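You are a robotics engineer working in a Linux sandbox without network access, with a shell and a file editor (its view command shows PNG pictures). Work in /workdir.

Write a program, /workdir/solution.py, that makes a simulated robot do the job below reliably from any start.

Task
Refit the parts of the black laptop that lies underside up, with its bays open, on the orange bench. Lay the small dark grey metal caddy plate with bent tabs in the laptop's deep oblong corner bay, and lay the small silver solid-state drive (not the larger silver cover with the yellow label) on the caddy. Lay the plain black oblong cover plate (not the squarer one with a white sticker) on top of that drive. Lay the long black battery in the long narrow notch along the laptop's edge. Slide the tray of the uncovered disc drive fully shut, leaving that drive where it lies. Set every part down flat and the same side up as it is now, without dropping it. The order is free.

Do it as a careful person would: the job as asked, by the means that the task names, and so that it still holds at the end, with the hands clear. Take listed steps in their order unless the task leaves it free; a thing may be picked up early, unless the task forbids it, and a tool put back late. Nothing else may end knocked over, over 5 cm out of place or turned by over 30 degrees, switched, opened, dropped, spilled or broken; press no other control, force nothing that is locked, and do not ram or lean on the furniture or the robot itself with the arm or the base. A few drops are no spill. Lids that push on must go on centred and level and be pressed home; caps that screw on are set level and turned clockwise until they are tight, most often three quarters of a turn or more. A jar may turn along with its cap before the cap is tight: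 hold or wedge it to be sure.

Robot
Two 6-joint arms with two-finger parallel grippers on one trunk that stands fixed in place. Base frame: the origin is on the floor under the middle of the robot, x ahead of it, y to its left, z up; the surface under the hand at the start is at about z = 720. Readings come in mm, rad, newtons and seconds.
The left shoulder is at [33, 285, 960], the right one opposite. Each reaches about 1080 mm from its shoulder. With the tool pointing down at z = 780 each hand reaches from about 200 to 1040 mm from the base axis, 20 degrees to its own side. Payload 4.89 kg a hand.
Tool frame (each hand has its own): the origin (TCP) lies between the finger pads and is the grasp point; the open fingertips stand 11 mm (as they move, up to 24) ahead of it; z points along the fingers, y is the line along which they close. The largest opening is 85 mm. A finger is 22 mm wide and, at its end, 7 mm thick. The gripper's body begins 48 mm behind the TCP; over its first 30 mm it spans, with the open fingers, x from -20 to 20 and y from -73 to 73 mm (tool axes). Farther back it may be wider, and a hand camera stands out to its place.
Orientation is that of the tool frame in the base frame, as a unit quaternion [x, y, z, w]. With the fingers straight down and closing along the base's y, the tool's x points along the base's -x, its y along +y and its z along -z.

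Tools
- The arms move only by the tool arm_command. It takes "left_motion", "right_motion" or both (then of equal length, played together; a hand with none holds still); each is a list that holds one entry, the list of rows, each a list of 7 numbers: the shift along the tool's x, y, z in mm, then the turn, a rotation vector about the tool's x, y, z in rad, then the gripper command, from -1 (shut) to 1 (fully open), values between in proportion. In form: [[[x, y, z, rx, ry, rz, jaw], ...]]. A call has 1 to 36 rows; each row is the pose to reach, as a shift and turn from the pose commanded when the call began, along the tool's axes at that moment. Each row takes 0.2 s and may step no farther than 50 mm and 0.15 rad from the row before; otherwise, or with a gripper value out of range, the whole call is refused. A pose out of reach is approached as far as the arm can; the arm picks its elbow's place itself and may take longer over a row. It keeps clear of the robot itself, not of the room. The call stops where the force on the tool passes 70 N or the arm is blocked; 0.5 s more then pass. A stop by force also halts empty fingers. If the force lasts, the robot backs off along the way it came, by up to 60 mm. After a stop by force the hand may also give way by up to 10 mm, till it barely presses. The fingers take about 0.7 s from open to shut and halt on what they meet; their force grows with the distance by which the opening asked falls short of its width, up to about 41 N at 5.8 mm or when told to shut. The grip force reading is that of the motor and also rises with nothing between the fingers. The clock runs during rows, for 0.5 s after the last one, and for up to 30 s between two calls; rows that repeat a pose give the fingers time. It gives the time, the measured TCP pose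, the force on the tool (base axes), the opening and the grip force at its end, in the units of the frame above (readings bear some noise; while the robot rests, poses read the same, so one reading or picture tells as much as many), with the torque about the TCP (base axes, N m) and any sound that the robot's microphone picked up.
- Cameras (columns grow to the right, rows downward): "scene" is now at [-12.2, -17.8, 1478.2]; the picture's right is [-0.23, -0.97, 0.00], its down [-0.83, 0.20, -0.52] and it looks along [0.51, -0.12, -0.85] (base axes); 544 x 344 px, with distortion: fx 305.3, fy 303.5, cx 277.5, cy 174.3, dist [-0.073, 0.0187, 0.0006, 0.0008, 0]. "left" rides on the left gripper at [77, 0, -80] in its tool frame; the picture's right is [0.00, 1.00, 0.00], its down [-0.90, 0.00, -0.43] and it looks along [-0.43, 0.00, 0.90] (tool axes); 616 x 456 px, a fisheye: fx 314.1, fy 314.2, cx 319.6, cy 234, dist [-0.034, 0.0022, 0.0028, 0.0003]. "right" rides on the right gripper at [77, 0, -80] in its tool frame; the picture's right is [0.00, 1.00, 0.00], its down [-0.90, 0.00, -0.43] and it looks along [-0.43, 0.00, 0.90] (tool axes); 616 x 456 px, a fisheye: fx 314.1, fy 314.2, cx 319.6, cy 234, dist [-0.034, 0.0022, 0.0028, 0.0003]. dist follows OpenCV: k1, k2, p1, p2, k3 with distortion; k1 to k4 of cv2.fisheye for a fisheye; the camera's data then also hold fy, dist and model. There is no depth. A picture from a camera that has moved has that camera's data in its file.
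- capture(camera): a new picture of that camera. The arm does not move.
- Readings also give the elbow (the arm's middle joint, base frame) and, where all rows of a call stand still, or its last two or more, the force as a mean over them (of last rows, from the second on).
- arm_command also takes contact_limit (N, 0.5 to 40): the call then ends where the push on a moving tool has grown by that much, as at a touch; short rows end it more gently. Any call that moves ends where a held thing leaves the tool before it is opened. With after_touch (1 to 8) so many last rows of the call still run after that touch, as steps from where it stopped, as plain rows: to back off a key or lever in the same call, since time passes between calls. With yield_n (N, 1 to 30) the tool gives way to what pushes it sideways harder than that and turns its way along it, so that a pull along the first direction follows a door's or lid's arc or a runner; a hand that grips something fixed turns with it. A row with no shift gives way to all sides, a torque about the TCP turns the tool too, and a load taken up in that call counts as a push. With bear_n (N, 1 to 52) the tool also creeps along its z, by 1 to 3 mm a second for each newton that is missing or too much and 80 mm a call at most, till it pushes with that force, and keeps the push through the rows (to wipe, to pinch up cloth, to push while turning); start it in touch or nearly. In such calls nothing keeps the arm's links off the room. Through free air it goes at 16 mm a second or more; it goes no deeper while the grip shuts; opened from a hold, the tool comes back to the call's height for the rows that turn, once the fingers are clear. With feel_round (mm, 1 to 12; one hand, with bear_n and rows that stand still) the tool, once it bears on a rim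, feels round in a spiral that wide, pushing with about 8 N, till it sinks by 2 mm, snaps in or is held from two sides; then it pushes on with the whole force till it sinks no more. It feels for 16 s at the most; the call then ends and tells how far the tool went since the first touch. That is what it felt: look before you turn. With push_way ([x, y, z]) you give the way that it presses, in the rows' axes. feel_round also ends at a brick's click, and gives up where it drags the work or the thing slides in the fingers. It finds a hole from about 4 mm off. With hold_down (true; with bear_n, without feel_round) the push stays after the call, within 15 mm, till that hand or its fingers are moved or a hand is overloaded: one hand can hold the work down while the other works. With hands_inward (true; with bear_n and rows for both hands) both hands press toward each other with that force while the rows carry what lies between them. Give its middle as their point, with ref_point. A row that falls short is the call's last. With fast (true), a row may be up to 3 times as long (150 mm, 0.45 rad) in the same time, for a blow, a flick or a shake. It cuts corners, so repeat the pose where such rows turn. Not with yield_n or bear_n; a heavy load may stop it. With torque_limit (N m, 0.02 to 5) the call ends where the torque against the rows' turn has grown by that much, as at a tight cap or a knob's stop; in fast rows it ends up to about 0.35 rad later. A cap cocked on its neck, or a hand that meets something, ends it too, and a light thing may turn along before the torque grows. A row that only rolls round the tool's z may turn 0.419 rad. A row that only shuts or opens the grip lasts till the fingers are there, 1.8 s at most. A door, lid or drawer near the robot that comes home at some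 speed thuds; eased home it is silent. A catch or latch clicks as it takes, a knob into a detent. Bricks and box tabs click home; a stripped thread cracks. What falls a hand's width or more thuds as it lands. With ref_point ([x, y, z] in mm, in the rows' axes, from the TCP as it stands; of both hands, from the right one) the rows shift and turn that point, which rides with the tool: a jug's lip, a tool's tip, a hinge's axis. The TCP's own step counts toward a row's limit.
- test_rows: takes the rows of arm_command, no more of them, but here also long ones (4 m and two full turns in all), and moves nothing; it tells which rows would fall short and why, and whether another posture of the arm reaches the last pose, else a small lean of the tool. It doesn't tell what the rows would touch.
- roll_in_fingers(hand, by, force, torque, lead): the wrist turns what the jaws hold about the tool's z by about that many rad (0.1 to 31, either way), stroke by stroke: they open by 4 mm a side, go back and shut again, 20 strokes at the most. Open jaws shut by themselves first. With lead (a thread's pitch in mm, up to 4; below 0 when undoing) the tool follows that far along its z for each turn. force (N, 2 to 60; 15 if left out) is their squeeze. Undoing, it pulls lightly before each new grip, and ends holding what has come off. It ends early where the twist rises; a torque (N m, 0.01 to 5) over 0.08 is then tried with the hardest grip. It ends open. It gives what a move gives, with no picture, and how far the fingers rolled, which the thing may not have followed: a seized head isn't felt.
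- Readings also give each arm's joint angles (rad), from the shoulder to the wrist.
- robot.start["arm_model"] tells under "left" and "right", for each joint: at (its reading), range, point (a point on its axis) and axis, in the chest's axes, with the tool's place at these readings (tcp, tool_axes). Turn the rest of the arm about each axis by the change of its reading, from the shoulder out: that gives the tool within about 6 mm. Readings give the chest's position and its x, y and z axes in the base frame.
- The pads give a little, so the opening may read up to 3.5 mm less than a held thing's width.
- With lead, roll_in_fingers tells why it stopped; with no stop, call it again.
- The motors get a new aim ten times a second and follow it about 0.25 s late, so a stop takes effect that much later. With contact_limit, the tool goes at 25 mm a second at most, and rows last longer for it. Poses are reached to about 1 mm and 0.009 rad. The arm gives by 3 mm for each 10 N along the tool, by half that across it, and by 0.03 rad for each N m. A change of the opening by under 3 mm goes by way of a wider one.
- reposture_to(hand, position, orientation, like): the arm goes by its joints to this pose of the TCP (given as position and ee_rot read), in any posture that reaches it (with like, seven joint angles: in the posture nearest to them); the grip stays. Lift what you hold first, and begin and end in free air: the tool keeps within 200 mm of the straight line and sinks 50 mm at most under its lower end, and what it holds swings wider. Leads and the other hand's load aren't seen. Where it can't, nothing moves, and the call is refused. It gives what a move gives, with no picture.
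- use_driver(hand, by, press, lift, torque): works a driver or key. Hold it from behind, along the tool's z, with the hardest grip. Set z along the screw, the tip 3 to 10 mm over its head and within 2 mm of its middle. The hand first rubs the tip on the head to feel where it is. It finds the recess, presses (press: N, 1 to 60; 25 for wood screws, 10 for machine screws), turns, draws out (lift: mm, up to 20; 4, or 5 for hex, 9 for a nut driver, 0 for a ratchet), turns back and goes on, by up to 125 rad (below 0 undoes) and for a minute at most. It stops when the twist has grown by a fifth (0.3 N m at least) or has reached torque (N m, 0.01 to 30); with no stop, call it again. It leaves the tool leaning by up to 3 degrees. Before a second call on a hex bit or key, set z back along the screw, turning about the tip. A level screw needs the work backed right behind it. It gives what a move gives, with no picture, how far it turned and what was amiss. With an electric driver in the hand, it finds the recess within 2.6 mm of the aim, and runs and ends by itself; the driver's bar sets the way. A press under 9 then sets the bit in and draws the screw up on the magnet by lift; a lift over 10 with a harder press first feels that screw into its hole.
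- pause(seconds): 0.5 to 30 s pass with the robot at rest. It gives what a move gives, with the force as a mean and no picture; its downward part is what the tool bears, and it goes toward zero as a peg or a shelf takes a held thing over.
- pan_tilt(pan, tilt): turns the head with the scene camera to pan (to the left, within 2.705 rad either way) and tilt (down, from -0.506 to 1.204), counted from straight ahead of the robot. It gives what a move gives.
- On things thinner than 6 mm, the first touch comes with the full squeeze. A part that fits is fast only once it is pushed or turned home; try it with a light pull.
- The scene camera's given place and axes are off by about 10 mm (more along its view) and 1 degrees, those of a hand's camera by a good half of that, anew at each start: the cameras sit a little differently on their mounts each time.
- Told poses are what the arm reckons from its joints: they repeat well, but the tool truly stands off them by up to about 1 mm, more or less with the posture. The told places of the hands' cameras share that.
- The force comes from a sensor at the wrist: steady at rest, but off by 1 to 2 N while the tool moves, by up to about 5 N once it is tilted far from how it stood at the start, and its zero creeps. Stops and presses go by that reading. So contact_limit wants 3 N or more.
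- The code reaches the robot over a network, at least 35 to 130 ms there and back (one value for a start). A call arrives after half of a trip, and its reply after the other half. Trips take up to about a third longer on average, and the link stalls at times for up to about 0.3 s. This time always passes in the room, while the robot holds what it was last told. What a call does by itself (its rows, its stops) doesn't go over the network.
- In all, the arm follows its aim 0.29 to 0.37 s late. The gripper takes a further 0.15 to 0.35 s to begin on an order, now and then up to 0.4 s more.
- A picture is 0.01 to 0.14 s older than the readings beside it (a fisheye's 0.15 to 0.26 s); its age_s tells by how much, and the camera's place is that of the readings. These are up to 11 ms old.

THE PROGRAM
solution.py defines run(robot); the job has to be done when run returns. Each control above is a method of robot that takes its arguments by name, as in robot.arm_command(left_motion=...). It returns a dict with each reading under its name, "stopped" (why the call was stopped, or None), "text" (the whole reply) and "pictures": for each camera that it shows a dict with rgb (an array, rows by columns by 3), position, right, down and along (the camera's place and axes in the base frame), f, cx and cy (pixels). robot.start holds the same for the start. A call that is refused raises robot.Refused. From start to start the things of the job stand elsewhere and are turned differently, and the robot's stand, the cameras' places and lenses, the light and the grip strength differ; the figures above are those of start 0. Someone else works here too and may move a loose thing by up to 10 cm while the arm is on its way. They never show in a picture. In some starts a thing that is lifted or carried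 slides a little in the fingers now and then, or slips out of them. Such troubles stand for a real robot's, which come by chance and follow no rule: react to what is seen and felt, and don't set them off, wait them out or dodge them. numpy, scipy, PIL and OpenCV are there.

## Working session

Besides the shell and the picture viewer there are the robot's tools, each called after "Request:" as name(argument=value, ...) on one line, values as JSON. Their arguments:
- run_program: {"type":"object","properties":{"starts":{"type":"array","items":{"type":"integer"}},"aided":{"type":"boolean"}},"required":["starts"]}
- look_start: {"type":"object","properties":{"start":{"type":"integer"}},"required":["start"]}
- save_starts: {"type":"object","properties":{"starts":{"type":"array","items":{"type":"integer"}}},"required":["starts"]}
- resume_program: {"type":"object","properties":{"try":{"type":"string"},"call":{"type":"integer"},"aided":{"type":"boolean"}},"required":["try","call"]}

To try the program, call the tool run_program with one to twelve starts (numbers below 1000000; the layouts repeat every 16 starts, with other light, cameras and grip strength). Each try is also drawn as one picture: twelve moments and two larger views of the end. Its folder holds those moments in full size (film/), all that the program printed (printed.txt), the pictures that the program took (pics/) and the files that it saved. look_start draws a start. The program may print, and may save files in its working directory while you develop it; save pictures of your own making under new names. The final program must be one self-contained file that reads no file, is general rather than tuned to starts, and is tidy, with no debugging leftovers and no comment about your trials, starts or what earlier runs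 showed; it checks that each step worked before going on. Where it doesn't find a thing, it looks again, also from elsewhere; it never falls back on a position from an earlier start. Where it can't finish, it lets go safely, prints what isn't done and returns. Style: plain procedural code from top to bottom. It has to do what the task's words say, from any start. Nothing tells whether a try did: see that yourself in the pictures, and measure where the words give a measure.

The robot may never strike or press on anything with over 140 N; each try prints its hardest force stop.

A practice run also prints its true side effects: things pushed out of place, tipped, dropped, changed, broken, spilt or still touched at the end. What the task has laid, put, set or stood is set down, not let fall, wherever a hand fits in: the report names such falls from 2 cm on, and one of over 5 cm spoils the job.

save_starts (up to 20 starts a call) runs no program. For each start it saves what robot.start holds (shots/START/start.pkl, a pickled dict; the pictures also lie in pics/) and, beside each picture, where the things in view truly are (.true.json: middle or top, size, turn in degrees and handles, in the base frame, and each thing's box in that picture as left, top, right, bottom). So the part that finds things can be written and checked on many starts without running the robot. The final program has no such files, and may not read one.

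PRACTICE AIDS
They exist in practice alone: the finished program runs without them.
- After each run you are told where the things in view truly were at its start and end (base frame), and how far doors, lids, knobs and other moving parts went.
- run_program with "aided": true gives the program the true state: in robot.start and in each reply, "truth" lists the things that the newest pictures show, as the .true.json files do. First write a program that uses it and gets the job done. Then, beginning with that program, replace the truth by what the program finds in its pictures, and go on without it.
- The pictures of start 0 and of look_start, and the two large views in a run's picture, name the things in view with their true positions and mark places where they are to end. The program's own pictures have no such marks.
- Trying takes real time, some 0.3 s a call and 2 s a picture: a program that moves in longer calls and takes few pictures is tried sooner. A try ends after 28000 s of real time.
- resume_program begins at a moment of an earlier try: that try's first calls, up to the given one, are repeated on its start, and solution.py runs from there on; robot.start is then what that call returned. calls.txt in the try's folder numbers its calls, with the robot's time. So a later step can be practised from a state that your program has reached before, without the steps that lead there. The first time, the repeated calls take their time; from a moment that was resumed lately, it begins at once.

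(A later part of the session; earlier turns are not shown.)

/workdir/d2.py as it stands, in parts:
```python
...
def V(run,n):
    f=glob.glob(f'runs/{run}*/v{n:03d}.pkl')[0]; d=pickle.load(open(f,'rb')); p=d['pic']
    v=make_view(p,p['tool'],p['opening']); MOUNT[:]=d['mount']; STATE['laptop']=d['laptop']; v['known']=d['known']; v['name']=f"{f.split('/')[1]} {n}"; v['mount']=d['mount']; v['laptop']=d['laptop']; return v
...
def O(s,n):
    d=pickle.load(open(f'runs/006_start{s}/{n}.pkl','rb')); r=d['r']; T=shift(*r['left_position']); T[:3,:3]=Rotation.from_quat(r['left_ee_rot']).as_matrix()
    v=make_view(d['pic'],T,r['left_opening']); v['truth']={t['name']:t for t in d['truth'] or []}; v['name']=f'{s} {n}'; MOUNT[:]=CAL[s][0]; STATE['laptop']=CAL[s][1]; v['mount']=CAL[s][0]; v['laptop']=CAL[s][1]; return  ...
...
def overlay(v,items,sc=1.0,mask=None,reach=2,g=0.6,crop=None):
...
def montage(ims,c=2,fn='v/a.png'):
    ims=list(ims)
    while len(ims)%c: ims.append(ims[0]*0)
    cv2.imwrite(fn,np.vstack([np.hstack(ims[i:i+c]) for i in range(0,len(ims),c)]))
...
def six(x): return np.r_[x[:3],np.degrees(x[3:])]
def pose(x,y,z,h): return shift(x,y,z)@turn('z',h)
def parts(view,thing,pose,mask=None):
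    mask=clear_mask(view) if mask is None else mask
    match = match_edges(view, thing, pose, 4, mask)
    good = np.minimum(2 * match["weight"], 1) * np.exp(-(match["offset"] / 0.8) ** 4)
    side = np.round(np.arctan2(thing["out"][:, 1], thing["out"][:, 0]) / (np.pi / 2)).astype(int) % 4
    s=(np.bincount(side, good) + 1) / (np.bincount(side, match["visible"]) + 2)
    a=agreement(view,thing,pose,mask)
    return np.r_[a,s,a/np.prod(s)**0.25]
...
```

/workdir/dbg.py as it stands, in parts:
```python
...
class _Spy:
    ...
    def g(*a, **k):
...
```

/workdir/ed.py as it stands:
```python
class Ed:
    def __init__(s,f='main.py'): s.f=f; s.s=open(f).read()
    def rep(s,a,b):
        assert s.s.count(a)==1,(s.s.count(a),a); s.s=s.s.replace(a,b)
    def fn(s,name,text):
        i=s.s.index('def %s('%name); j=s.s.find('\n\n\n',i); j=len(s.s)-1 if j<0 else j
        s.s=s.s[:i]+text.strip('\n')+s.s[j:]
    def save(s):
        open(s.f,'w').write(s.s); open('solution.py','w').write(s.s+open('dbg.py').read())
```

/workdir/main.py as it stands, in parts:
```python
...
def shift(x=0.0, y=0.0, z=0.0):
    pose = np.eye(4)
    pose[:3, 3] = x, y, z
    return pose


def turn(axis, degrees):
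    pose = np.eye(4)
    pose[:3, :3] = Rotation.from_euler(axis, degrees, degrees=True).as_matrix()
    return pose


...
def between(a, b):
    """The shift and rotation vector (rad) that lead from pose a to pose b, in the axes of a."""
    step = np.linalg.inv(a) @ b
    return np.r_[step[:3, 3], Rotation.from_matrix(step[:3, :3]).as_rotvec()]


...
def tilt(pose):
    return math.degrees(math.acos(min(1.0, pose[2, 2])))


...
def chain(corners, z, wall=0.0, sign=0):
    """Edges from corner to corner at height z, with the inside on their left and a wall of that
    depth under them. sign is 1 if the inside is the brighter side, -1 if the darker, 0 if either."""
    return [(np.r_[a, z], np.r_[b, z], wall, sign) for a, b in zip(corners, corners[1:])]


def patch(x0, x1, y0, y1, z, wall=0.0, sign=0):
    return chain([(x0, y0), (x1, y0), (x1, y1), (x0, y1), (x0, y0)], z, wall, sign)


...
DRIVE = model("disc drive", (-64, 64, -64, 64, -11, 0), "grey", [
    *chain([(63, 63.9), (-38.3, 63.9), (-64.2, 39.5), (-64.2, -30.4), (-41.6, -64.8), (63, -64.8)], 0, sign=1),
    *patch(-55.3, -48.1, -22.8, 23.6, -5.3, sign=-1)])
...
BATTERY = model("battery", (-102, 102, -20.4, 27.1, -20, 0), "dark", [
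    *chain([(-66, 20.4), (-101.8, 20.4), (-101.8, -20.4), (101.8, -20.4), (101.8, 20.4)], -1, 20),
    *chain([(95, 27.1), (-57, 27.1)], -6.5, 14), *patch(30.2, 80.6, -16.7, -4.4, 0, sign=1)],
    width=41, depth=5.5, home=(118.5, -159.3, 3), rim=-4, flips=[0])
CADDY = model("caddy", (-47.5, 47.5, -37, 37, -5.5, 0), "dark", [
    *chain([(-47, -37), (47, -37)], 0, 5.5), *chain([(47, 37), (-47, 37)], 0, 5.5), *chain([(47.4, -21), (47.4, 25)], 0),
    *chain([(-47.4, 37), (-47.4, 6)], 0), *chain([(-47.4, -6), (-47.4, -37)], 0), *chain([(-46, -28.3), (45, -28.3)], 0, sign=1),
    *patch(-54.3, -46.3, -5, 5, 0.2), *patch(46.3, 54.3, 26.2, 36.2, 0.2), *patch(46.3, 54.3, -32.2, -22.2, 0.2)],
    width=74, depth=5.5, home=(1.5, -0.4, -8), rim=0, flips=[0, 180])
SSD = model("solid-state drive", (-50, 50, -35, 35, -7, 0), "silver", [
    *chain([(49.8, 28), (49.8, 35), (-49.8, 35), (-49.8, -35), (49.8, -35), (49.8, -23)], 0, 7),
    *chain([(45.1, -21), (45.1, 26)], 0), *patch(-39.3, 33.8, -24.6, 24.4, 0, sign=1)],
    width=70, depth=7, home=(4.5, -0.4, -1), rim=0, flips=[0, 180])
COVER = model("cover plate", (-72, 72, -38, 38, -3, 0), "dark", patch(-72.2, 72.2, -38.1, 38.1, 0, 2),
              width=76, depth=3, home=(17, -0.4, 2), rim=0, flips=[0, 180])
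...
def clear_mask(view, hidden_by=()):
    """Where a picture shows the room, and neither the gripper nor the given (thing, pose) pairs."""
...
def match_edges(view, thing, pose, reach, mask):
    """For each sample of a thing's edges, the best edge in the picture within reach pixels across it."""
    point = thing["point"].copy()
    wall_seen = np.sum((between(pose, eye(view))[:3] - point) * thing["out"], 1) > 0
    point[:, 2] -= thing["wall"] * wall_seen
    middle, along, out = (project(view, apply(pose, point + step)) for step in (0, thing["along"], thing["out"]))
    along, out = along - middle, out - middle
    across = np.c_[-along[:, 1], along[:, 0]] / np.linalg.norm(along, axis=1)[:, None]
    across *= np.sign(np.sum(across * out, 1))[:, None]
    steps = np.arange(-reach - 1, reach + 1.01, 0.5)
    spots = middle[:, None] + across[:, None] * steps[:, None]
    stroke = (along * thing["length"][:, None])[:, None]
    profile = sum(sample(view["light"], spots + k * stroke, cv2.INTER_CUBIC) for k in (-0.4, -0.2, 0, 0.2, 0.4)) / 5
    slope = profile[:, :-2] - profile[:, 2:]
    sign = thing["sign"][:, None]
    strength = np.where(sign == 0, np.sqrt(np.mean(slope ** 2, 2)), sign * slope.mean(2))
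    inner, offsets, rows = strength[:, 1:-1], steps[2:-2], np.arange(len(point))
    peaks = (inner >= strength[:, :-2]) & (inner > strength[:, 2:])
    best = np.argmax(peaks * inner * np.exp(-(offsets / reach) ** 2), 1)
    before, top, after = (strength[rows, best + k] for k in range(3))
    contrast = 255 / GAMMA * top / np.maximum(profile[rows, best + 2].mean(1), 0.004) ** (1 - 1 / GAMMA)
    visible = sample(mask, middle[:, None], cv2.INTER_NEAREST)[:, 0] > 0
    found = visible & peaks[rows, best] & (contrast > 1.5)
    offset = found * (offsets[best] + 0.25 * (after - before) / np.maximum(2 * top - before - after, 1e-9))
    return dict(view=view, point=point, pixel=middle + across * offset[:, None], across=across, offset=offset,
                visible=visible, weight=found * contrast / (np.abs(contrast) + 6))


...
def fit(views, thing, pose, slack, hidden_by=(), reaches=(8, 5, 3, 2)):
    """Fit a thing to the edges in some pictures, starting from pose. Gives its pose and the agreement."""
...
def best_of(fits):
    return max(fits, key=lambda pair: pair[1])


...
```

```bash
cd /workdir; L=runs/009_start25/log.txt; grep -n "TROUBLE\|left the tool" $L | cut -c1-150; echo; grep -v " 240 \|snap" $L | cut -c1-165 | sed -n '/measure_laptop/,/settled battery True/p' | grep -v "touch\|disc tray \|disc drive \[" | head -60; echo ------; grep -v " 240 \|snap\| T " runs/009_start31/log.txt | cut -c1-150 | head -22
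```

```text
54:74 139.1 see_tray TROUBLE the tray isn't seen
120:136 264.9 see_in_hand TROUBLE the battery isn't seen in the fingers
121:136 264.9 lower TROUBLE the battery isn't seen in the fingers
140:166 327.3 pick TROUBLE stopped in row 3 (left hand): the held thing left the tool; the commanded pose is now the measured one

46 71.4 measure_laptop [640.  -76.3 752.8  95.3   0. ] [-1.5  3.6  5.8 -0.4  0.3  0.1] 0.81
51 86.5 locate disc drive 130 [659.6 108.8 764.   95.2   0.1] 0.89
51 86.5 see_tray [659.6 108.7 763.9  95.2   0. ] 60.56 0.89
59 107.8 feel_top right 759.5 rel 0.9
71 136.9 locate disc drive 130 [659.  129.1 763.8 -85.    0.5] 0.56
74 139.1 locate disc drive 130 [658.4 129.7 765.5 -84.3   1.8] 0.74
74 139.1 see_tray TROUBLE the tray isn't seen
78 143.0 locate disc drive 130 [659.8 130.1 764.2 -84.8   2.1] 0.6
81 155.9 locate disc drive 130 [660.  106.8 764.5  95.7   1.5] 0.81
81 155.9 see_tray [660.1 107.4 763.8  95.1   0. ] 0.87 0.87
88 174.5 feel_top right 759.8 rel 1.3
100 198.6 locate disc drive 130 [660.5 106.4 764.   95.1   0.4] 0.89
100 198.6 see_tray [660.6 106.1 763.8  95.1   0. ] 0.79 0.88
104 215.8 locate battery 130 [331.6 -23.2 739.  131.7   1.3] 0.82
109 221.9 hover_over battery [331.4 -22.9 740.4 131.7   0.4] 0.81 lean 0
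115 232.9       T laptop battery [328.0, -25.0, 739.0] 132.0 0 None inhand [ 0.8 -3.1 27.2]
115 234.8 pick battery [-0.1 -0.2 16.7] 41.4
116 234.8       T laptop battery [329.0, -24.0, 775.0] 132.0 0 None inhand [ 0.7 -2.4 27.6]
117 236.3 see_in_hand change [-0.2 -0.6 -0.4  1.3  0.1 -0.1] 0.9 41.4 off [-36.8 461.2  29.7   0.9   0.7  36.5]
118 236.3       T laptop battery [473.0, -91.0, 776.0] 95.0 1 None inhand [ 1.2 -2.4 27.2]
119 239.1 see_in_hand change [ 0.4 -0.2 -0.1  0.6 -0.1  0.2] 0.86 41.4 off [-118.8  324.1   30.2    0.4    0.1   -0. ]
120 239.1       T laptop battery [636.0, -76.0, 784.0] 95.0 1 None inhand [ 1.2 -3.1 27. ]
121 241.9 see_in_hand change [-0.3  0.   0.7 -0.8 -0.2 -0.1] 0.84 41.4 off [-119.3  159.8   38.8   -0.7   -0.1   -0.1]
122 241.9       T laptop battery [785.0, 57.0, 787.0] 95.0 1 None inhand [ 0.9 -2.8 26.9]
123 244.9 see_in_hand change [ 0.1 -0.1 -1.1  0.8 -1.   0.1] 0.69 41.4 off [-0.3 -0.8 40.4  0.7 -1.2  0. ]
123 244.9 follow_laptop [-0.5 -0.   0.2  0.  -0.   0. ] 0.78
124 244.9       T laptop battery [784.0, 57.0, 770.0] 95.0 2 None inhand [ 1.  -2.9 27.2]
125 246.7       T laptop battery [784.0, 57.0, 769.0] 95.0 2 None inhand [ 1.  -3.1 27.2]
126 248.0       T laptop battery [785.0, 56.0, 756.0] 95.0 2 None inhand [ 0.4 -2.8 27.8]
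127 252.5       T laptop battery [784.0, 57.0, 745.0] 95.0 1 None inhand [ 1.  -2.5 27.6]
128 256.7 see_in_hand change [-0.7  1.1  2.8  0.7 -2.7  0. ] 0.46 41.4 off [-0.8  1.7  2.   1.2 -2.7  0. ]
128 256.7 follow_laptop [-0.4  0.2  0.2 -0.  -0.  -0.2] 0.72
129 256.7       T laptop battery [783.0, 57.0, 766.0] 95.0 1 None inhand [ 1.2 -3.6 27.7]
130 258.2       T laptop battery [785.0, 57.0, 767.0] 95.0 4 None inhand [ 1.6 -3.6 27.2]
131 259.5       T laptop battery [785.0, 57.0, 766.0] 95.0 3 None inhand [ 1.5 -3.4 26.9]
132 260.7 see_in_hand change [ 0.6  0.4 -2.4 -0.   1.7 -1.2] 0.49 41.4 off [-0.2  0.3 20.   0.2  1.6 -1.4]
132 260.7 follow_laptop [-0.6  0.   0.2 -0.  -0.   0. ] 0.77
133 260.7       T laptop battery [785.0, 56.0, 769.0] 95.0 3 None inhand [ 0.4 -3.7 27.2]
134 262.3       T laptop battery [786.0, 56.0, 769.0] 96.0 2 None inhand [ 1.5 -3.5 27. ]
135 263.6       T laptop battery [785.0, 57.0, 769.0] 96.0 2 None inhand [ 1.  -3.7 27. ]
136 264.9 see_in_hand TROUBLE the battery isn't seen in the fingers
136 264.9 lower TROUBLE the battery isn't seen in the fingers
137 264.9       T laptop battery [785.0, 57.0, 746.0] 96.0 2 None inhand [ 0.8 -3.2 26.8]
138 269.4       T laptop battery [785.0, 57.0, 745.0] 96.0 0 None inhand [ 1.  -3.2 28.6]
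144 278.1 follow_laptop [-0.7  0.   0.1 -0.   0.  -0. ] 0.89
149 291.5 feel_top left 755.6 rel -0.3
149 291.5 settled battery True
------
24 35.0 locate laptop 130 [631.1 -79.1 751.2  94.3   0.2] 0.87
27 41.4 locate laptop 30 [644.6 -80.6 750.   94.2   0.7] 0.87
30 45.6 locate laptop 30 [644.8 -71.6 750.2  94.2   0.1] 0.9
33 49.8 locate laptop 30 [638.  -72.9 750.   94.2   0.6] 0.86
36 54.0 locate laptop 30 [639.2 -74.4 749.   94.8   0.3] 0.88
40 57.8 locate laptop 30 [640.5 -73.9 749.2  95.    0.3] 0.89
45 67.2    touch left [721.2, -77.0, 779.7] [0.4, 0.4, 0.1] 0.0 -
46 70.0    touch left [721.1, -77.1, 776.6] [-0.3, 0.4, 0.7] 0.0 stopped in row 7 (left hand): the force on the too
46 71.8 feel_top left 753.1 rel 3.1
46 71.8 measure_laptop TROUBLE the pictures of the laptop don't agree
52 81.3 locate laptop 130 [640.7 -74.  752.9  95.5   0.2] 0.87
55 86.8 locate laptop 30 [640.6 -74.4 752.9  95.5   0.2] 0.88
58 91.0 locate laptop 30 [645.5 -70.2 749.5  94.3   0.6] 0.92
61 95.2 locate laptop 30 [637.9 -72.1 750.4  94.2   0.4] 0.87
64 99.4 locate laptop 30 [639.6 -74.3 751.2  94.9   0.4] 0.88
68 103.1 locate laptop 30 [640.1 -74.3 750.4  95.    0.3] 0.87
73 112.8    touch left [720.8, -77.0, 779.5] [0.0, 0.4, 0.1] 0.0 -
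74 115.5    touch left [720.8, -77.0, 776.6] [0.1, 0.3, 0.8] 0.0 stopped in row 6 (left hand): the force on the too
74 117.3 feel_top left 753.1 rel 2.9
74 117.3 measure_laptop [640.6 -74.5 753.1  95.4   0. ] [ 6.  -1.6 -4.   0.4  0.3 -1.1] 0.62
79 132.9 locate disc drive 130 [645.4  68.6 765.    5.6   1.7] 0.5
103 161.0 locate disc drive 130 [660.2 111.1 765.3  95.3   0.3] 0.87
```

```bash
cd /workdir; L=runs/009_start25/log.txt; grep -v " 240 " $L | cut -c1-165 | sed -n '/settled battery True/,$p' | head -48; sed -n 160,168p runs/009_start25/calls.txt | cut -c1-260
```

```text
149 291.5 settled battery True
156 312.1 snap v029 [316.2 265.  815.4] -104
156 312.1 locate caddy 130 [316.1 267.9 725.3  75.7   0.6] 0.88
162 318.6 snap v030 [315.7 267.9 759.3] -104
162 318.6 hover_over caddy [316.2 268.  725.8  75.7   0.5] 0.85 lean 0
165 321.5    touch left [316.2, 267.9, 732.1] [-0.3, 0.7, 4.2] 82.9 stopped in row 21 (left hand): the force on the to
166 326.2    touch left [315.7, 267.7, 735.0] [-0.1, 0.6, 0.5] 82.1 stopped in row 3 (left hand): the held thing left 
166 327.3 pick TROUBLE stopped in row 3 (left hand): the held thing left the tool; the commanded pose is now the measured one
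173 336.9 snap v031 [643.2 -94.7 808.2] -85
173 336.9 follow_laptop [ 0.3  0.2 -0.4 -0.1  0.  -0. ] 0.89
178 346.2    touch left [639.9, -75.2, 774.4] [-0.3, 0.8, 0.7] 0.0 -
179 348.9    touch left [640.3, -74.6, 762.9] [-0.2, 0.7, 1.2] 0.0 stopped in row 18 (left hand): the force on the to
179 353.1 feel_top left 739.4 rel -5.0
179 353.1 settled caddy False
185 362.6 snap v032 [315.7 265.4 815.6] -104
185 362.6 locate caddy 130 [316.3 267.7 725.8  75.7   0.6] 0.89
191 369.2 snap v033 [315.9 268.1 760.1] -104
191 369.2 hover_over caddy [316.4 268.  725.9  75.7   0.1] 0.87 lean 0
194 372.1    touch left [316.4, 267.9, 732.3] [-0.4, 0.8, 1.2] 82.5 stopped in row 19 (left hand): the force on the to
196 377.8       T disk caddy [317.0, 269.0, 723.0] -14.0 0 None inhand [ 1.3  0.4 12.5]
197 380.3       T disk caddy [317.0, 269.0, 731.0] -14.0 0 None inhand [ 1.2  0.  12.7]
197 382.0 pick caddy [0.2 0.  9.6] 73.6
198 382.0       T disk caddy [316.0, 269.0, 769.0] -14.0 0 None inhand [ 1.2 -0.6 12.1]
199 383.5 snap v034 [316.3 267.7 781.1] -104
199 383.5 see_in_hand change [ 0.1 -0.4  0.2  0.1  0.3  0.2] 0.89 73.6 off [371.2 290.4  26.9   0.2   0.3 -19.4]
200 383.5       T disk caddy [520.0, -87.0, 769.0] 5.0 0 None inhand [ 1.1  0.2 12.8]
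201 388.1 snap v035 [519.9 -88.1 781.8] -85
201 388.1 see_in_hand change [ 0.1  0.1  0.  -0.  -0.2  0. ] 0.91 73.6 off [ -1.7 120.7  27.6  -0.2  -0.    0.1]
202 388.1       T disk caddy [640.0, -75.0, 777.0] 5.0 0 None inhand [ 1.1 -0.  12.3]
203 390.4 snap v036 [640.1 -76.1 789.3] -85
203 390.4 see_in_hand change [-0.  -0.   0.6 -0.1 -0.2 -0. ] 0.87 73.6 off [-0.9 -0.1 35.8 -0.2 -0.2  0.1]
204 390.4       T disk caddy [640.0, -74.0, 779.0] 5.0 0 None inhand [ 1.2 -0.4 12.7]
205 391.9 snap v037 [640.6 -75.1 791.7] -85
205 391.9 see_in_hand change [-0.4  0.  -0.5 -0.1  0.3 -0.1] 0.89 73.6 off [-0.4 -0.5 37.7  0.3  0.2 -0.3]
205 391.9 follow_laptop [ 0.1  0.1 -0.2  0.  -0.   0. ] 0.86
206 391.9       T disk caddy [640.0, -74.0, 760.0] 5.0 0 None inhand [ 1.1  0.3 13. ]
207 393.8       T disk caddy [639.0, -73.0, 760.0] 5.0 0 None inhand [ 1.3 -0.1 13.2]
208 395.0       T disk caddy [640.0, -73.0, 755.0] 5.0 0 None inhand [ 1.3  0.5 12.6]
208 395.0    touch left [639.6, -74.4, 767.6] [-0.4, 0.3, 1.1] 73.6 stopped in row 11 (left hand): the force on the to
209 397.8 snap v038 [639.6 -74.4 767.6] -85
209 397.8 see_in_hand change [ 0.2 -0.4 -0.1 -0.3 -0.   0.1] 0.88 73.6 off [ 0.6 -0.1 13.5 -0.3  0.   0.2]
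209 397.8 follow_laptop [ 0.3  0.  -0.2  0.   0.   0. ] 0.86
210 397.8       T disk caddy [640.0, -73.0, 742.0] 5.0 0 None inhand [ 1.2  0.5 25.6]
211 401.7 lower caddy
217 407.7 snap v039 [642.5 -93.6 808.1] -85
217 407.7 follow_laptop [ 0.1  0.3 -0.5 -0.1  0.  -0. ] 0.88
222 416.7    touch left [640.5, -74.3, 774.3] [-0.1, 0.4, 0.5] 0.0 -
223 419.4    touch left [640.3, -75.1, 768.9] [0.0, 0.5, 0.9] 0.0 stopped in row 10 (left hand): the force on the to
160 316.9 s arm_command
161 318.6 s arm_command
162 318.7 s capture
163 320.2 s arm_command
164 321.5 s arm_command
165 326.2 s arm_command
166 327.3 s arm_command
167 329.4 s arm_command
168 330.7 s arm_command
```

```bash
cd /workdir; grep "snap" runs/009_start25/log.txt | sed -n 13,28p | cut -c1-60 | tr '\n' ';'; cat > t21.py <<'E'
from d2 import *
R='009_start25'
ims=[]
v=V(R,14); ims.append(overlay(v,[(DRIVE,pose(660,107.4,763.8,95.1))]))
v=V(R,15); ims.append(overlay(v,[(DRIVE,pose(658.4,129.7,765.5,-84.3))]))
v=V(R,21); g=v['tool']@shift(0,0,16.7)@turn('y',180)
p,q=best_of(fit([v],BATTERY,g@turn('z',f),(4,1,3,1,6,1),reaches=(14,8,4,2)) for f in (0,180)); H=np.linalg.inv(v['tool'])@p
for n in (21,24,25,27):
    v=V(R,n); ims.append(overlay(v,[(BATTERY,v['tool']@H)])); print(n,parts(v,BATTERY,v['tool']@H))
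montage(ims,3)
E
python t21.py
```

```text
51 86.5 snap v013 [660.6 116.3 879.1] -85;71 136.9 snap v014 [659.3 115.9 879.6] -85;74 139.1 snap v015 [658.7 136.7 879.4] -85;78 143.0 snap v016 [658.4 137.5 881.3] -84;81 155.9 snap v017 [660.7 116.3 877.8] -85;100 198.6 snap v018 [659.3 114.5 879.8] -84;104 215.8 snap v019 [322.1 -17.4 863.3] -48;109 221.9 snap v020 [331.9 -22.6 779.9] -48;117 236.3 snap v021 [331.3 -22.9 802.6] -48;119 239.1 snap v022 [475.  -92.1 803.2] -85;121 241.9 snap v023 [638.5 -77.1 811.1] -85;123 244.9 snap v024 [787.5  56.2 813.9] -85;128 256.7 snap v025 [786.   56.6 772.7] -85;132 260.7 snap v026 [787.4  57.4 793. ] -85;136 264.9 snap v027 [787.7  56.9 796.1] -84;144 278.1 snap v028 [788.3  49.  861.8] -85;21 [0.9  0.8  0.92 0.92 0.97 1.  ]
24 [0.46 0.2  0.62 0.45 0.82 1.  ]
25 [0.42 0.78 0.46 0.16 0.56 1.  ]
27 [0.39 0.2  0.45 0.29 0.9  1.  ]
```

View /workdir/v/a.png

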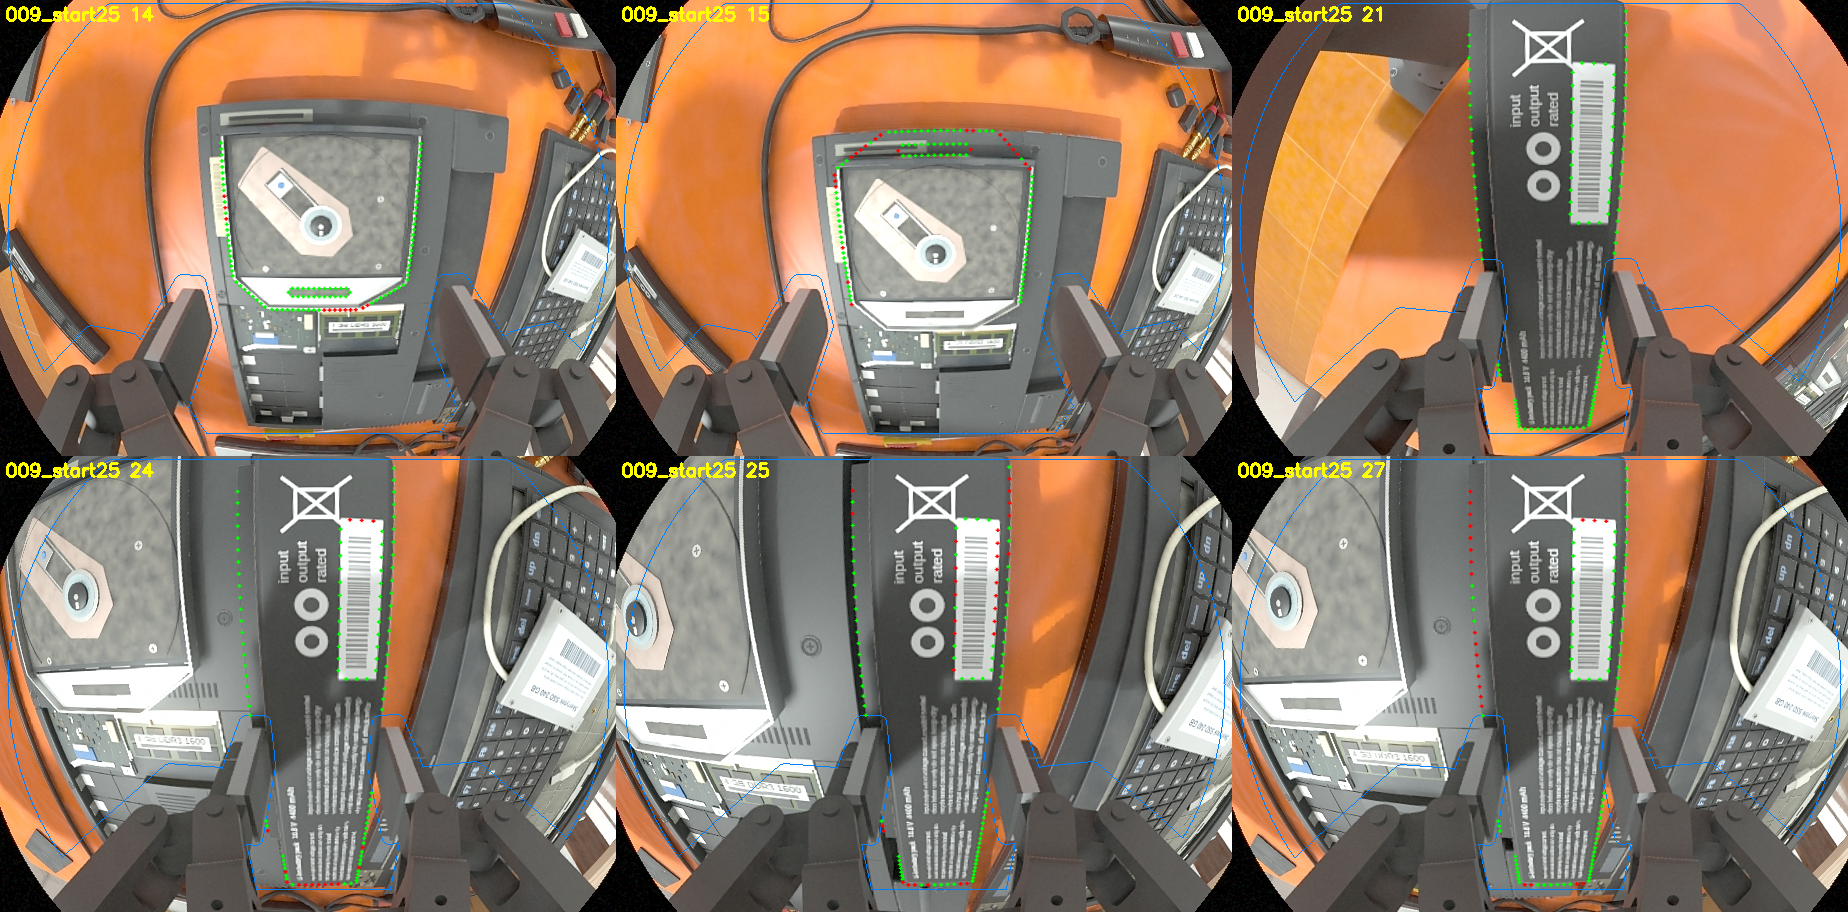

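```bash
cd /workdir; grep " 240 " runs/009_start31/log.txt | cut -c1-120 | head -14; echo; grep -v " 240 \|snap\|touch" runs/009_start28/log.txt | cut -c1-165 | sed -n '/settled caddy True/,$p' | head -64
```

```text
21 18.1 locate laptop 240 [644.5 -83.7 751.6  94.3   0.6] 0.87
21 18.1 locate laptop 240 [643.9 -80.6 748.8  94.3   0.8] 0.87
74 117.3 locate disc drive 240 [660.4 111.6 764.6  95.3   2.2] 0.79
74 117.3 locate disc drive 240 [661.6 110.7 763.4  95.5   1.7] 0.74
100 149.4 locate disc drive 240 [660.7 110.9 765.3  95.3   1.6] 0.83
124 217.5 locate battery 240 [452.7 -18.7 737.2 -84.2   3.2] 0.74
124 217.5 locate battery 240 [786.4  63.3 743.  -84.    2.4] 0.6

176 347.0 settled caddy True
185 368.7 locate solid-state drive 130 [1012.3  134.4  730.4  -13.     4.9] 0.57
189 374.8 locate solid-state drive 130 [760.7 439.4 739.3  78.1   1. ] 0.54
215 405.7 locate solid-state drive 130 [999.6 132.9 749.5 -13.1   5.6] 0.96
227 412.3 hover_over solid-state drive [999.2 132.8 749.7 -13.1   5.4] 0.95 lean 18
232 421.6       T solid-state drive [998.0, 134.0, 747.0] -103.0 6 None inhand [ 1.3  0.8 15.8]
233 423.6       T solid-state drive [998.0, 134.0, 756.0] -103.0 6 None inhand [ 1.   0.7 15.1]
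233 425.3 pick solid-state drive [-1.   0.1 13.5] 69.8
234 425.3       T solid-state drive [998.0, 134.0, 781.0] -103.0 6 None inhand [ 1.3  0.6 15.7]
235 426.9 see_in_hand change [-0.1  0.4  0.2 -0.  -0.1  0.1] 0.89 69.8 off [-125.7  322.7   32.8    1.5    5.5   71.6]
236 426.9       T solid-state drive [688.0, -19.0, 780.0] -175.0 1 None inhand [ 1.6  0.1 15.4]
237 431.1 see_in_hand change [-0.4  0.   0.5  0.  -0.1  0.1] 0.93 69.8 off [-1.2 -0.9 32.2  0.1  0.2 -0.2]
237 431.1 follow_laptop [ 1.1 -0.1 -0.2  0.   0.   0.1] 0.77
238 431.1       T solid-state drive [689.0, -20.0, 761.0] -175.0 0 None inhand [ 0.9 -0.1 16.1]
239 433.2       T solid-state drive [689.0, -20.0, 762.0] -175.0 0 None inhand [ 1.1 -0.1 16. ]
240 434.6       T solid-state drive [689.0, -19.0, 756.0] -175.0 0 None inhand [ 1.5  0.  15.6]
241 437.5 see_in_hand change [-0.3 -0.  -0.1  0.  -0.1 -0. ] 0.94 69.8 off [-1.7  0.2  8.3  0.1 -0.2 -0.3]
241 437.5 follow_laptop [ 1.4 -0.  -0.2  0.   0.1 -0. ] 0.78
242 437.5       T solid-state drive [689.0, -19.0, 748.0] -175.0 0 None inhand [ 4.4  0.  23.2]
243 441.5 lower solid-state drive
249 448.7 follow_laptop [ 0.2  0.2 -0.1 -0.1  0.1 -0. ] 0.93
255 463.5 feel_top left 751.9 rel 0.8
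255 463.5 settled solid-state drive True
261 480.3 locate cover plate 130 [ 355.1 -280.8  723.6   22.6    0.1] 0.95
266 486.0 hover_over cover plate [ 355.  -280.9  723.5   22.6    0.3] 0.91 lean 0
271 495.7       T service cover [355.0, -281.0, 722.0] 112.0 0 None inhand [-0.  -0.  12.4]
272 497.9       T service cover [355.0, -281.0, 730.0] 112.0 0 None inhand [-0.2  0.  12.7]
272 499.6 pick cover plate [-0.   0.  10.9] 76.0
273 499.6       T service cover [355.0, -281.0, 766.0] 112.0 0 None inhand [ 0.  -0.3 12.5]
274 501.2 see_in_hand change [-0.1 -0.1  0.1 -0.1 -0.1  0.1] 0.89 76.0 off [-240.2  357.    13.5   -0.2   -0.3  -72.7]
275 501.2       T service cover [548.0, -39.0, 766.0] 5.0 0 None inhand [-0.  -0.2 13. ]
276 505.6 see_in_hand change [-0.3  0.5 -0.3  0.  -0.2 -0. ] 0.94 76.0 off [  16.7 -141.9   13.8   -0.    -0.3    0.4]
277 505.6       T service cover [689.0, -27.0, 776.0] 5.0 1 None inhand [-0.  -0.2 12.6]
278 508.2 see_in_hand change [ 0.5 -0.5  0.   0.2  0.3  0.2] 0.75 76.0 off [18.1 -0.9 23.4  0.5 -0.1  0.2]
279 508.2       T service cover [688.0, -9.0, 777.0] 5.0 0 None inhand [ 0.2 -0.1 13. ]
280 509.8 see_in_hand change [-0.3  0.   0.1 -0.  -0.1 -0.2] 0.76 76.0 off [ 0.1 -0.2 25.  -0.2  0.3 -0.3]
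280 509.8 follow_laptop [ 0.2 -0.  -0.1 -0.   0.   0.1] 0.85
281 509.8       T service cover [688.0, -8.0, 759.0] 5.0 0 None inhand [ 0.2  0.  13.4]
282 511.8       T service cover [689.0, -9.0, 758.0] 5.0 0 None inhand [ 0.2  0.1 13.2]
283 513.2       T service cover [688.0, -9.0, 754.0] 5.0 0 None inhand [ 0.2 -0.2 12.9]
284 515.8 see_in_hand change [-0.2 -0.1  0.8 -0.  -1.8 -0.4] 0.55 76.0 off [-0.1 -0.2  2.7  0.1 -1.6 -0.2]
284 515.8 follow_laptop [ 0.6 -0.   0.  -0.   0.1  0. ] 0.67
285 515.8       T service cover [688.0, -9.0, 753.0] 5.0 0 None inhand [ 0.2 -0.2 13.9]
286 520.2 lower cover plate
291 525.0 follow_laptop [ 0.6  0.4 -0.4 -0.   0.  -0. ] 0.89
296 539.1 feel_top left 754.6 rel 0.8
296 539.1 settled cover plate True
```

```bash
cd /workdir; python - <<'E'
from ed import *
e=Ed()
e.rep('math.acos(min(1.0, pose[2, 2]))','math.acos(np.clip(pose[2, 2], -1, 1))')
e.rep('''def patch(x0, x1, y0, y1, z, wall=0.0, sign=0):''','''def disc(x, y, radius, z, sign):
    return chain([(x + radius * math.cos(a), y + radius * math.sin(a)) for a in np.linspace(0, 2 * np.pi, 9) + np.pi / 8], z, sign=sign)


def patch(x0, x1, y0, y1, z, wall=0.0, sign=0):''')
e.rep('''*patch(30.2, 80.6, -16.7, -4.4, 0, sign=1)],''','''
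    *patch(30.2, 80.6, -16.7, -4.4, 0, sign=1), *disc(43.1, 3.6, 5.5, 0, 1), *disc(54.5, 3.6, 5.5, 0, 1)],     # its marks'''.replace('\n','\n',1))
e.s=e.s.replace('-6.5, 14), \n','-6.5, 14),\n')
e.save()
E
cat > t22.py <<'E'
from d2 import *
S=[(0, 0), (-7, 0), (7, 0), (0, -6), (0, 6)]
acc=[]
def go(v,H):
    fs=[fit([v],BATTERY,v['tool']@H@shift(x)@turn('y',a),(4,1,3,1,6,1),reaches=(14,8,4,2)) for x,a in S]
    print(v['name'],six(between(v['tool']@H,fs[0][0])).round(1),parts(v,BATTERY,fs[0][0])[:5],[(round(float(between(v['tool']@H,p)[0]),1),round(float(q),2)) for p,q in fs[1:]])
    m=match_edges(v,BATTERY,fs[0][0],2,clear_mask(v)); acc.append(np.where(m['weight']>0,m['offset'],np.nan)[-46:])
for get,ns in [(lambda n:V('008',n),range(31,38)),(lambda n:V('009_start25',n),range(21,28)),(lambda n:O(22,n),('bat_held','bat_over'))]:
    v=get(ns[0]); g=v['tool']@shift(0,0,16.5)@turn('y',180)
    p,q=best_of(fit([v],BATTERY,g@turn('z',f),(4,1,3,1,6,1),reaches=(14,8,4,2)) for f in (0,180)); H=np.linalg.inv(v['tool'])@p
    for n in ns: go(get(n),H)
print(np.nanmean(acc[:7],0)[-16:]);print(np.nanmean(acc[7:14],0)[-16:])
E
python t22.py
```

```text
008_start24 31 [-0.  -0.  -0.   0.1 -0.  -0. ] [0.82 0.94 0.89 0.58 0.92] [(-0.0, 0.82), (8.0, 0.55), (-0.0, 0.82), (8.0, 0.35)]
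008_start24 32 [-0.8 -0.3 -0.2 -0.1  0.1 -0. ] [0.74 0.94 0.86 0.54 0.71] [(-0.9, 0.76), (7.1, 0.54), (-0.7, 0.76), (7.5, 0.33)]
008_start24 33 [-0.7 -0.2  0.2  0.4 -0.2 -0. ] [0.58 0.57 0.54 0.58 0.63] [(-0.7, 0.57), (7.2, 0.54), (-0.7, 0.57), (14.0, 0.39)]
008_start24 34 [-0.2 -0.3  0.7 -0.4  0.2  0. ] [0.82 0.84 0.78 0.78 0.9 ] [(-0.2, 0.82), (7.6, 0.45), (5.5, 0.48), (11.8, 0.44)]
008_start24 35 [-0.4  0.   0.5 -0.1  0.2 -0. ] [0.77 0.94 0.7  0.58 0.92] [(7.4, 0.39), (7.4, 0.6), (4.5, 0.36), (11.3, 0.39)]
008_start24 36 [-0.5 -0.5  0.1 -0.2  0.2  0. ] [0.76 0.94 0.64 0.59 0.92] [(7.3, 0.31), (7.4, 0.6), (4.4, 0.37), (9.6, 0.44)]
008_start24 37 [-0.4 -0.3  0.3 -0.1  0.3 -0.1] [0.62 0.43 0.62 0.59 0.92] [(7.4, 0.39), (7.3, 0.61), (4.1, 0.47), (9.9, 0.35)]
009_start25 21 [-0.  -0.1 -0.1  0.4  0.  -0. ] [0.78 0.57 0.9  0.81 0.9 ] [(-7.5, 0.56), (8.8, 0.52), (-0.0, 0.78), (-0.0, 0.78)]
009_start25 22 [ 0.4 -0.2 -0.1  0.4 -0.1  0.2] [0.75 0.57 0.92 0.79 0.78] [(-8.3, 0.38), (7.8, 0.43), (0.4, 0.75), (0.4, 0.75)]
009_start25 23 [ 0.1 -0.1  0.6 -0.6 -0.3  0.1] [0.73 0.57 0.82 0.74 0.82] [(-7.5, 0.5), (9.0, 0.41), (0.1, 0.45), (0.1, 0.73)]
009_start25 24 [ 0.2 -0.2 -0.6  0.6 -1.3  0.2] [0.63 0.6  0.58 0.59 0.75] [(-7.3, 0.5), (8.9, 0.56), (0.2, 0.45), (0.4, 0.69)]
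009_start25 25 [ 0.8  1.9  3.1  0.7 -4.  -0.7] [0.33 0.26 0.44 0.51 0.2 ] [(-8.7, 0.29), (9.2, 0.29), (0.8, 0.26), (-0.2, 0.4)]
009_start25 26 [ 0.2  1.3 -0.2  0.4 -2.3 -1. ] [0.46 0.57 0.46 0.74 0.23] [(-7.4, 0.36), (8.1, 0.42), (-0.1, 0.59), (0.2, 0.47)]
009_start25 27 [ 0.2 -0.  -0.5  0.8 -2.1  0.3] [0.61 0.62 0.59 0.53 0.72] [(-8.4, 0.35), (8.1, 0.45), (0.2, 0.53), (-0.1, 0.28)]
22 bat_held [-0.  -0.  -0.   0.2  0.  -0. ] [0.79 0.64 0.85 0.83 0.84] [(-7.9, 0.53), (5.8, 0.34), (-0.0, 0.78), (-0.0, 0.77)]
22 bat_over [-0.5 -0.3 -1.7  0.5 -1.4  0.2] [0.65 0.88 0.37 0.62 0.9 ] [(-7.8, 0.29), (6.1, 0.24), (-0.5, 0.38), (0.5, 0.4)]
[-0.14  0.06 -0.61 -0.88 -1.32 -1.3  -0.72 -0.27  0.17 -0.21 -0.61 -0.99 -1.19 -1.32 -0.45  0.15]
[-0.78  0.42  0.4  -0.37 -1.18 -1.33 -0.01 -1.58 -0.01  0.64  0.25 -0.28 -1.49 -0.79 -1.44 -1.25]
```

```bash
cd /workdir; python - <<'E'
from ed import *
e=Ed()
e.rep('*disc(43.1, 3.6, 5.5, 0, 1), *disc(54.5, 3.6, 5.5, 0, 1)','*disc(43.2, 3.85, 5.3, 0, 1), *disc(54.6, 3.85, 5.3, 0, 1)')
e.rep('''                visible=visible, weight=''','''                zoom=np.linalg.norm(along, axis=1), visible=visible, weight=''')
e.rep('''np.exp(-(match["offset"] / 0.8) ** 4)''','''np.exp(-(match["offset"] / np.maximum(0.8, 0.4 * match["zoom"])) ** 4)''')
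e.save()
E
sed -i 's|(match\["offset"\] / 0.8)|(match["offset"] / np.maximum(0.8,0.4*match["zoom"]))|' d2.py
cat > t23.py <<'E'
from d2 import *
import sys
rng=np.random.default_rng(0)
SL=(4,1,3,1,6,1)
def track(v,part,H):
    p0=v['tool']@H
    first=fit([v],part,p0,SL,reaches=(4,3,2))
    fs=[fit([v],part,p0@shift(x)@turn('y',a),SL,reaches=r) for x,a in [(0, 0), (-7, 0), (7, 0), (0, -6), (0, 6)] for r in REACH]
    p,q=best_of([first]+[(p,q-0.1) for p,q in fs])
    return (p if q>0.5 else p0),q
sets=[(BATTERY,lambda n:V('008',n),range(31,38)),(BATTERY,lambda n:V('009_start25',n),range(21,28)),(BATTERY,lambda n:O(22,n),('bat_held','bat_over')),
 (CADDY,lambda n:V('009_start25',n),range(34,39)),(COVER,lambda n:O(21,n),('cov_held','cov_over')),(COVER,lambda n:O(18,n),('cov_held','cov_over')),(SSD,lambda n:O(21,n),('ssd_held','ssd_over'))]
for REACH in ([(14,8,4,2)],[(14,8,4,2),(7,4,2)]):
  rng=np.random.default_rng(0)
  for part,get,ns in sets:
    v=get(ns[0]); g=v['tool']@shift(0,0,{'battery':16.5,'caddy':9.5,'cover plate':11,'solid-state drive':13}[part['name']])@turn('y',180+(26 if part is SSD else 0))
    p,q=best_of(fit([v],part,g@turn('z',f),SL,reaches=(14,8,4,2)) for f in (0,180)); H=np.linalg.inv(v['tool'])@p
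    out=[];ok=[]
    for n in ns:
        v=get(n); p,q=track(v,part,H); e=six(between(v['tool']@H,p)); out.append('%.2f/%.1f'%(q,np.linalg.norm(e[:2])+abs(e[5])*part['radius']/57))
        k=0
        for i in range(4):
            p,q=track(v,part,H@shift(rng.uniform(-9,9),0,rng.uniform(0,2.5))@turn('y',rng.uniform(-6,6))); e=six(between(v['tool']@H,p)); k+=np.linalg.norm(e[:2])<1.8 and abs(e[4])<3
        ok.append(int(k))
    print(part['name'][:7],*out,ok)
E
time python t23.py
```

```text
battery 0.88/0.0 0.84/1.0 0.66/0.8 0.88/0.4 0.84/0.5 0.84/0.7 0.71/0.7 [4, 4, 4, 4, 4, 4, 3]
battery 0.91/0.1 0.90/0.8 0.87/0.4 0.79/0.3 0.80/0.3 0.71/0.5 0.70/0.8 [4, 4, 3, 4, 2, 2, 3]
battery 0.86/0.0 0.70/0.4 [4, 4]
caddy 0.90/0.0 0.93/0.1 0.88/0.1 0.91/0.4 0.91/0.4 [4, 4, 4, 4, 3]
cover p 0.94/0.0 0.79/0.4 [4, 3]
cover p 0.95/0.0 0.81/1.2 [4, 4]
solid-s 0.88/0.1 0.92/0.9 [4, 3]
battery 0.88/0.0 0.84/1.0 0.66/0.8 0.88/0.4 0.84/0.5 0.84/0.7 0.71/0.7 [4, 4, 4, 4, 4, 4, 4]
battery 0.91/0.1 0.90/0.8 0.87/0.4 0.79/0.3 0.80/0.3 0.71/0.5 0.70/0.8 [4, 4, 3, 4, 4, 4, 4]
battery 0.86/0.0 0.70/0.4 [4, 4]
caddy 0.90/0.0 0.93/0.1 0.88/0.1 0.91/0.4 0.91/0.4 [4, 4, 4, 4, 3]
cover p 0.94/0.0 0.79/0.4 [4, 3]
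cover p 0.95/0.0 0.81/1.2 [4, 4]
solid-s 0.88/0.1 0.92/0.9 [4, 3]
real	0m45.712s
user	0m45.646s
sys	0m0.204s
```

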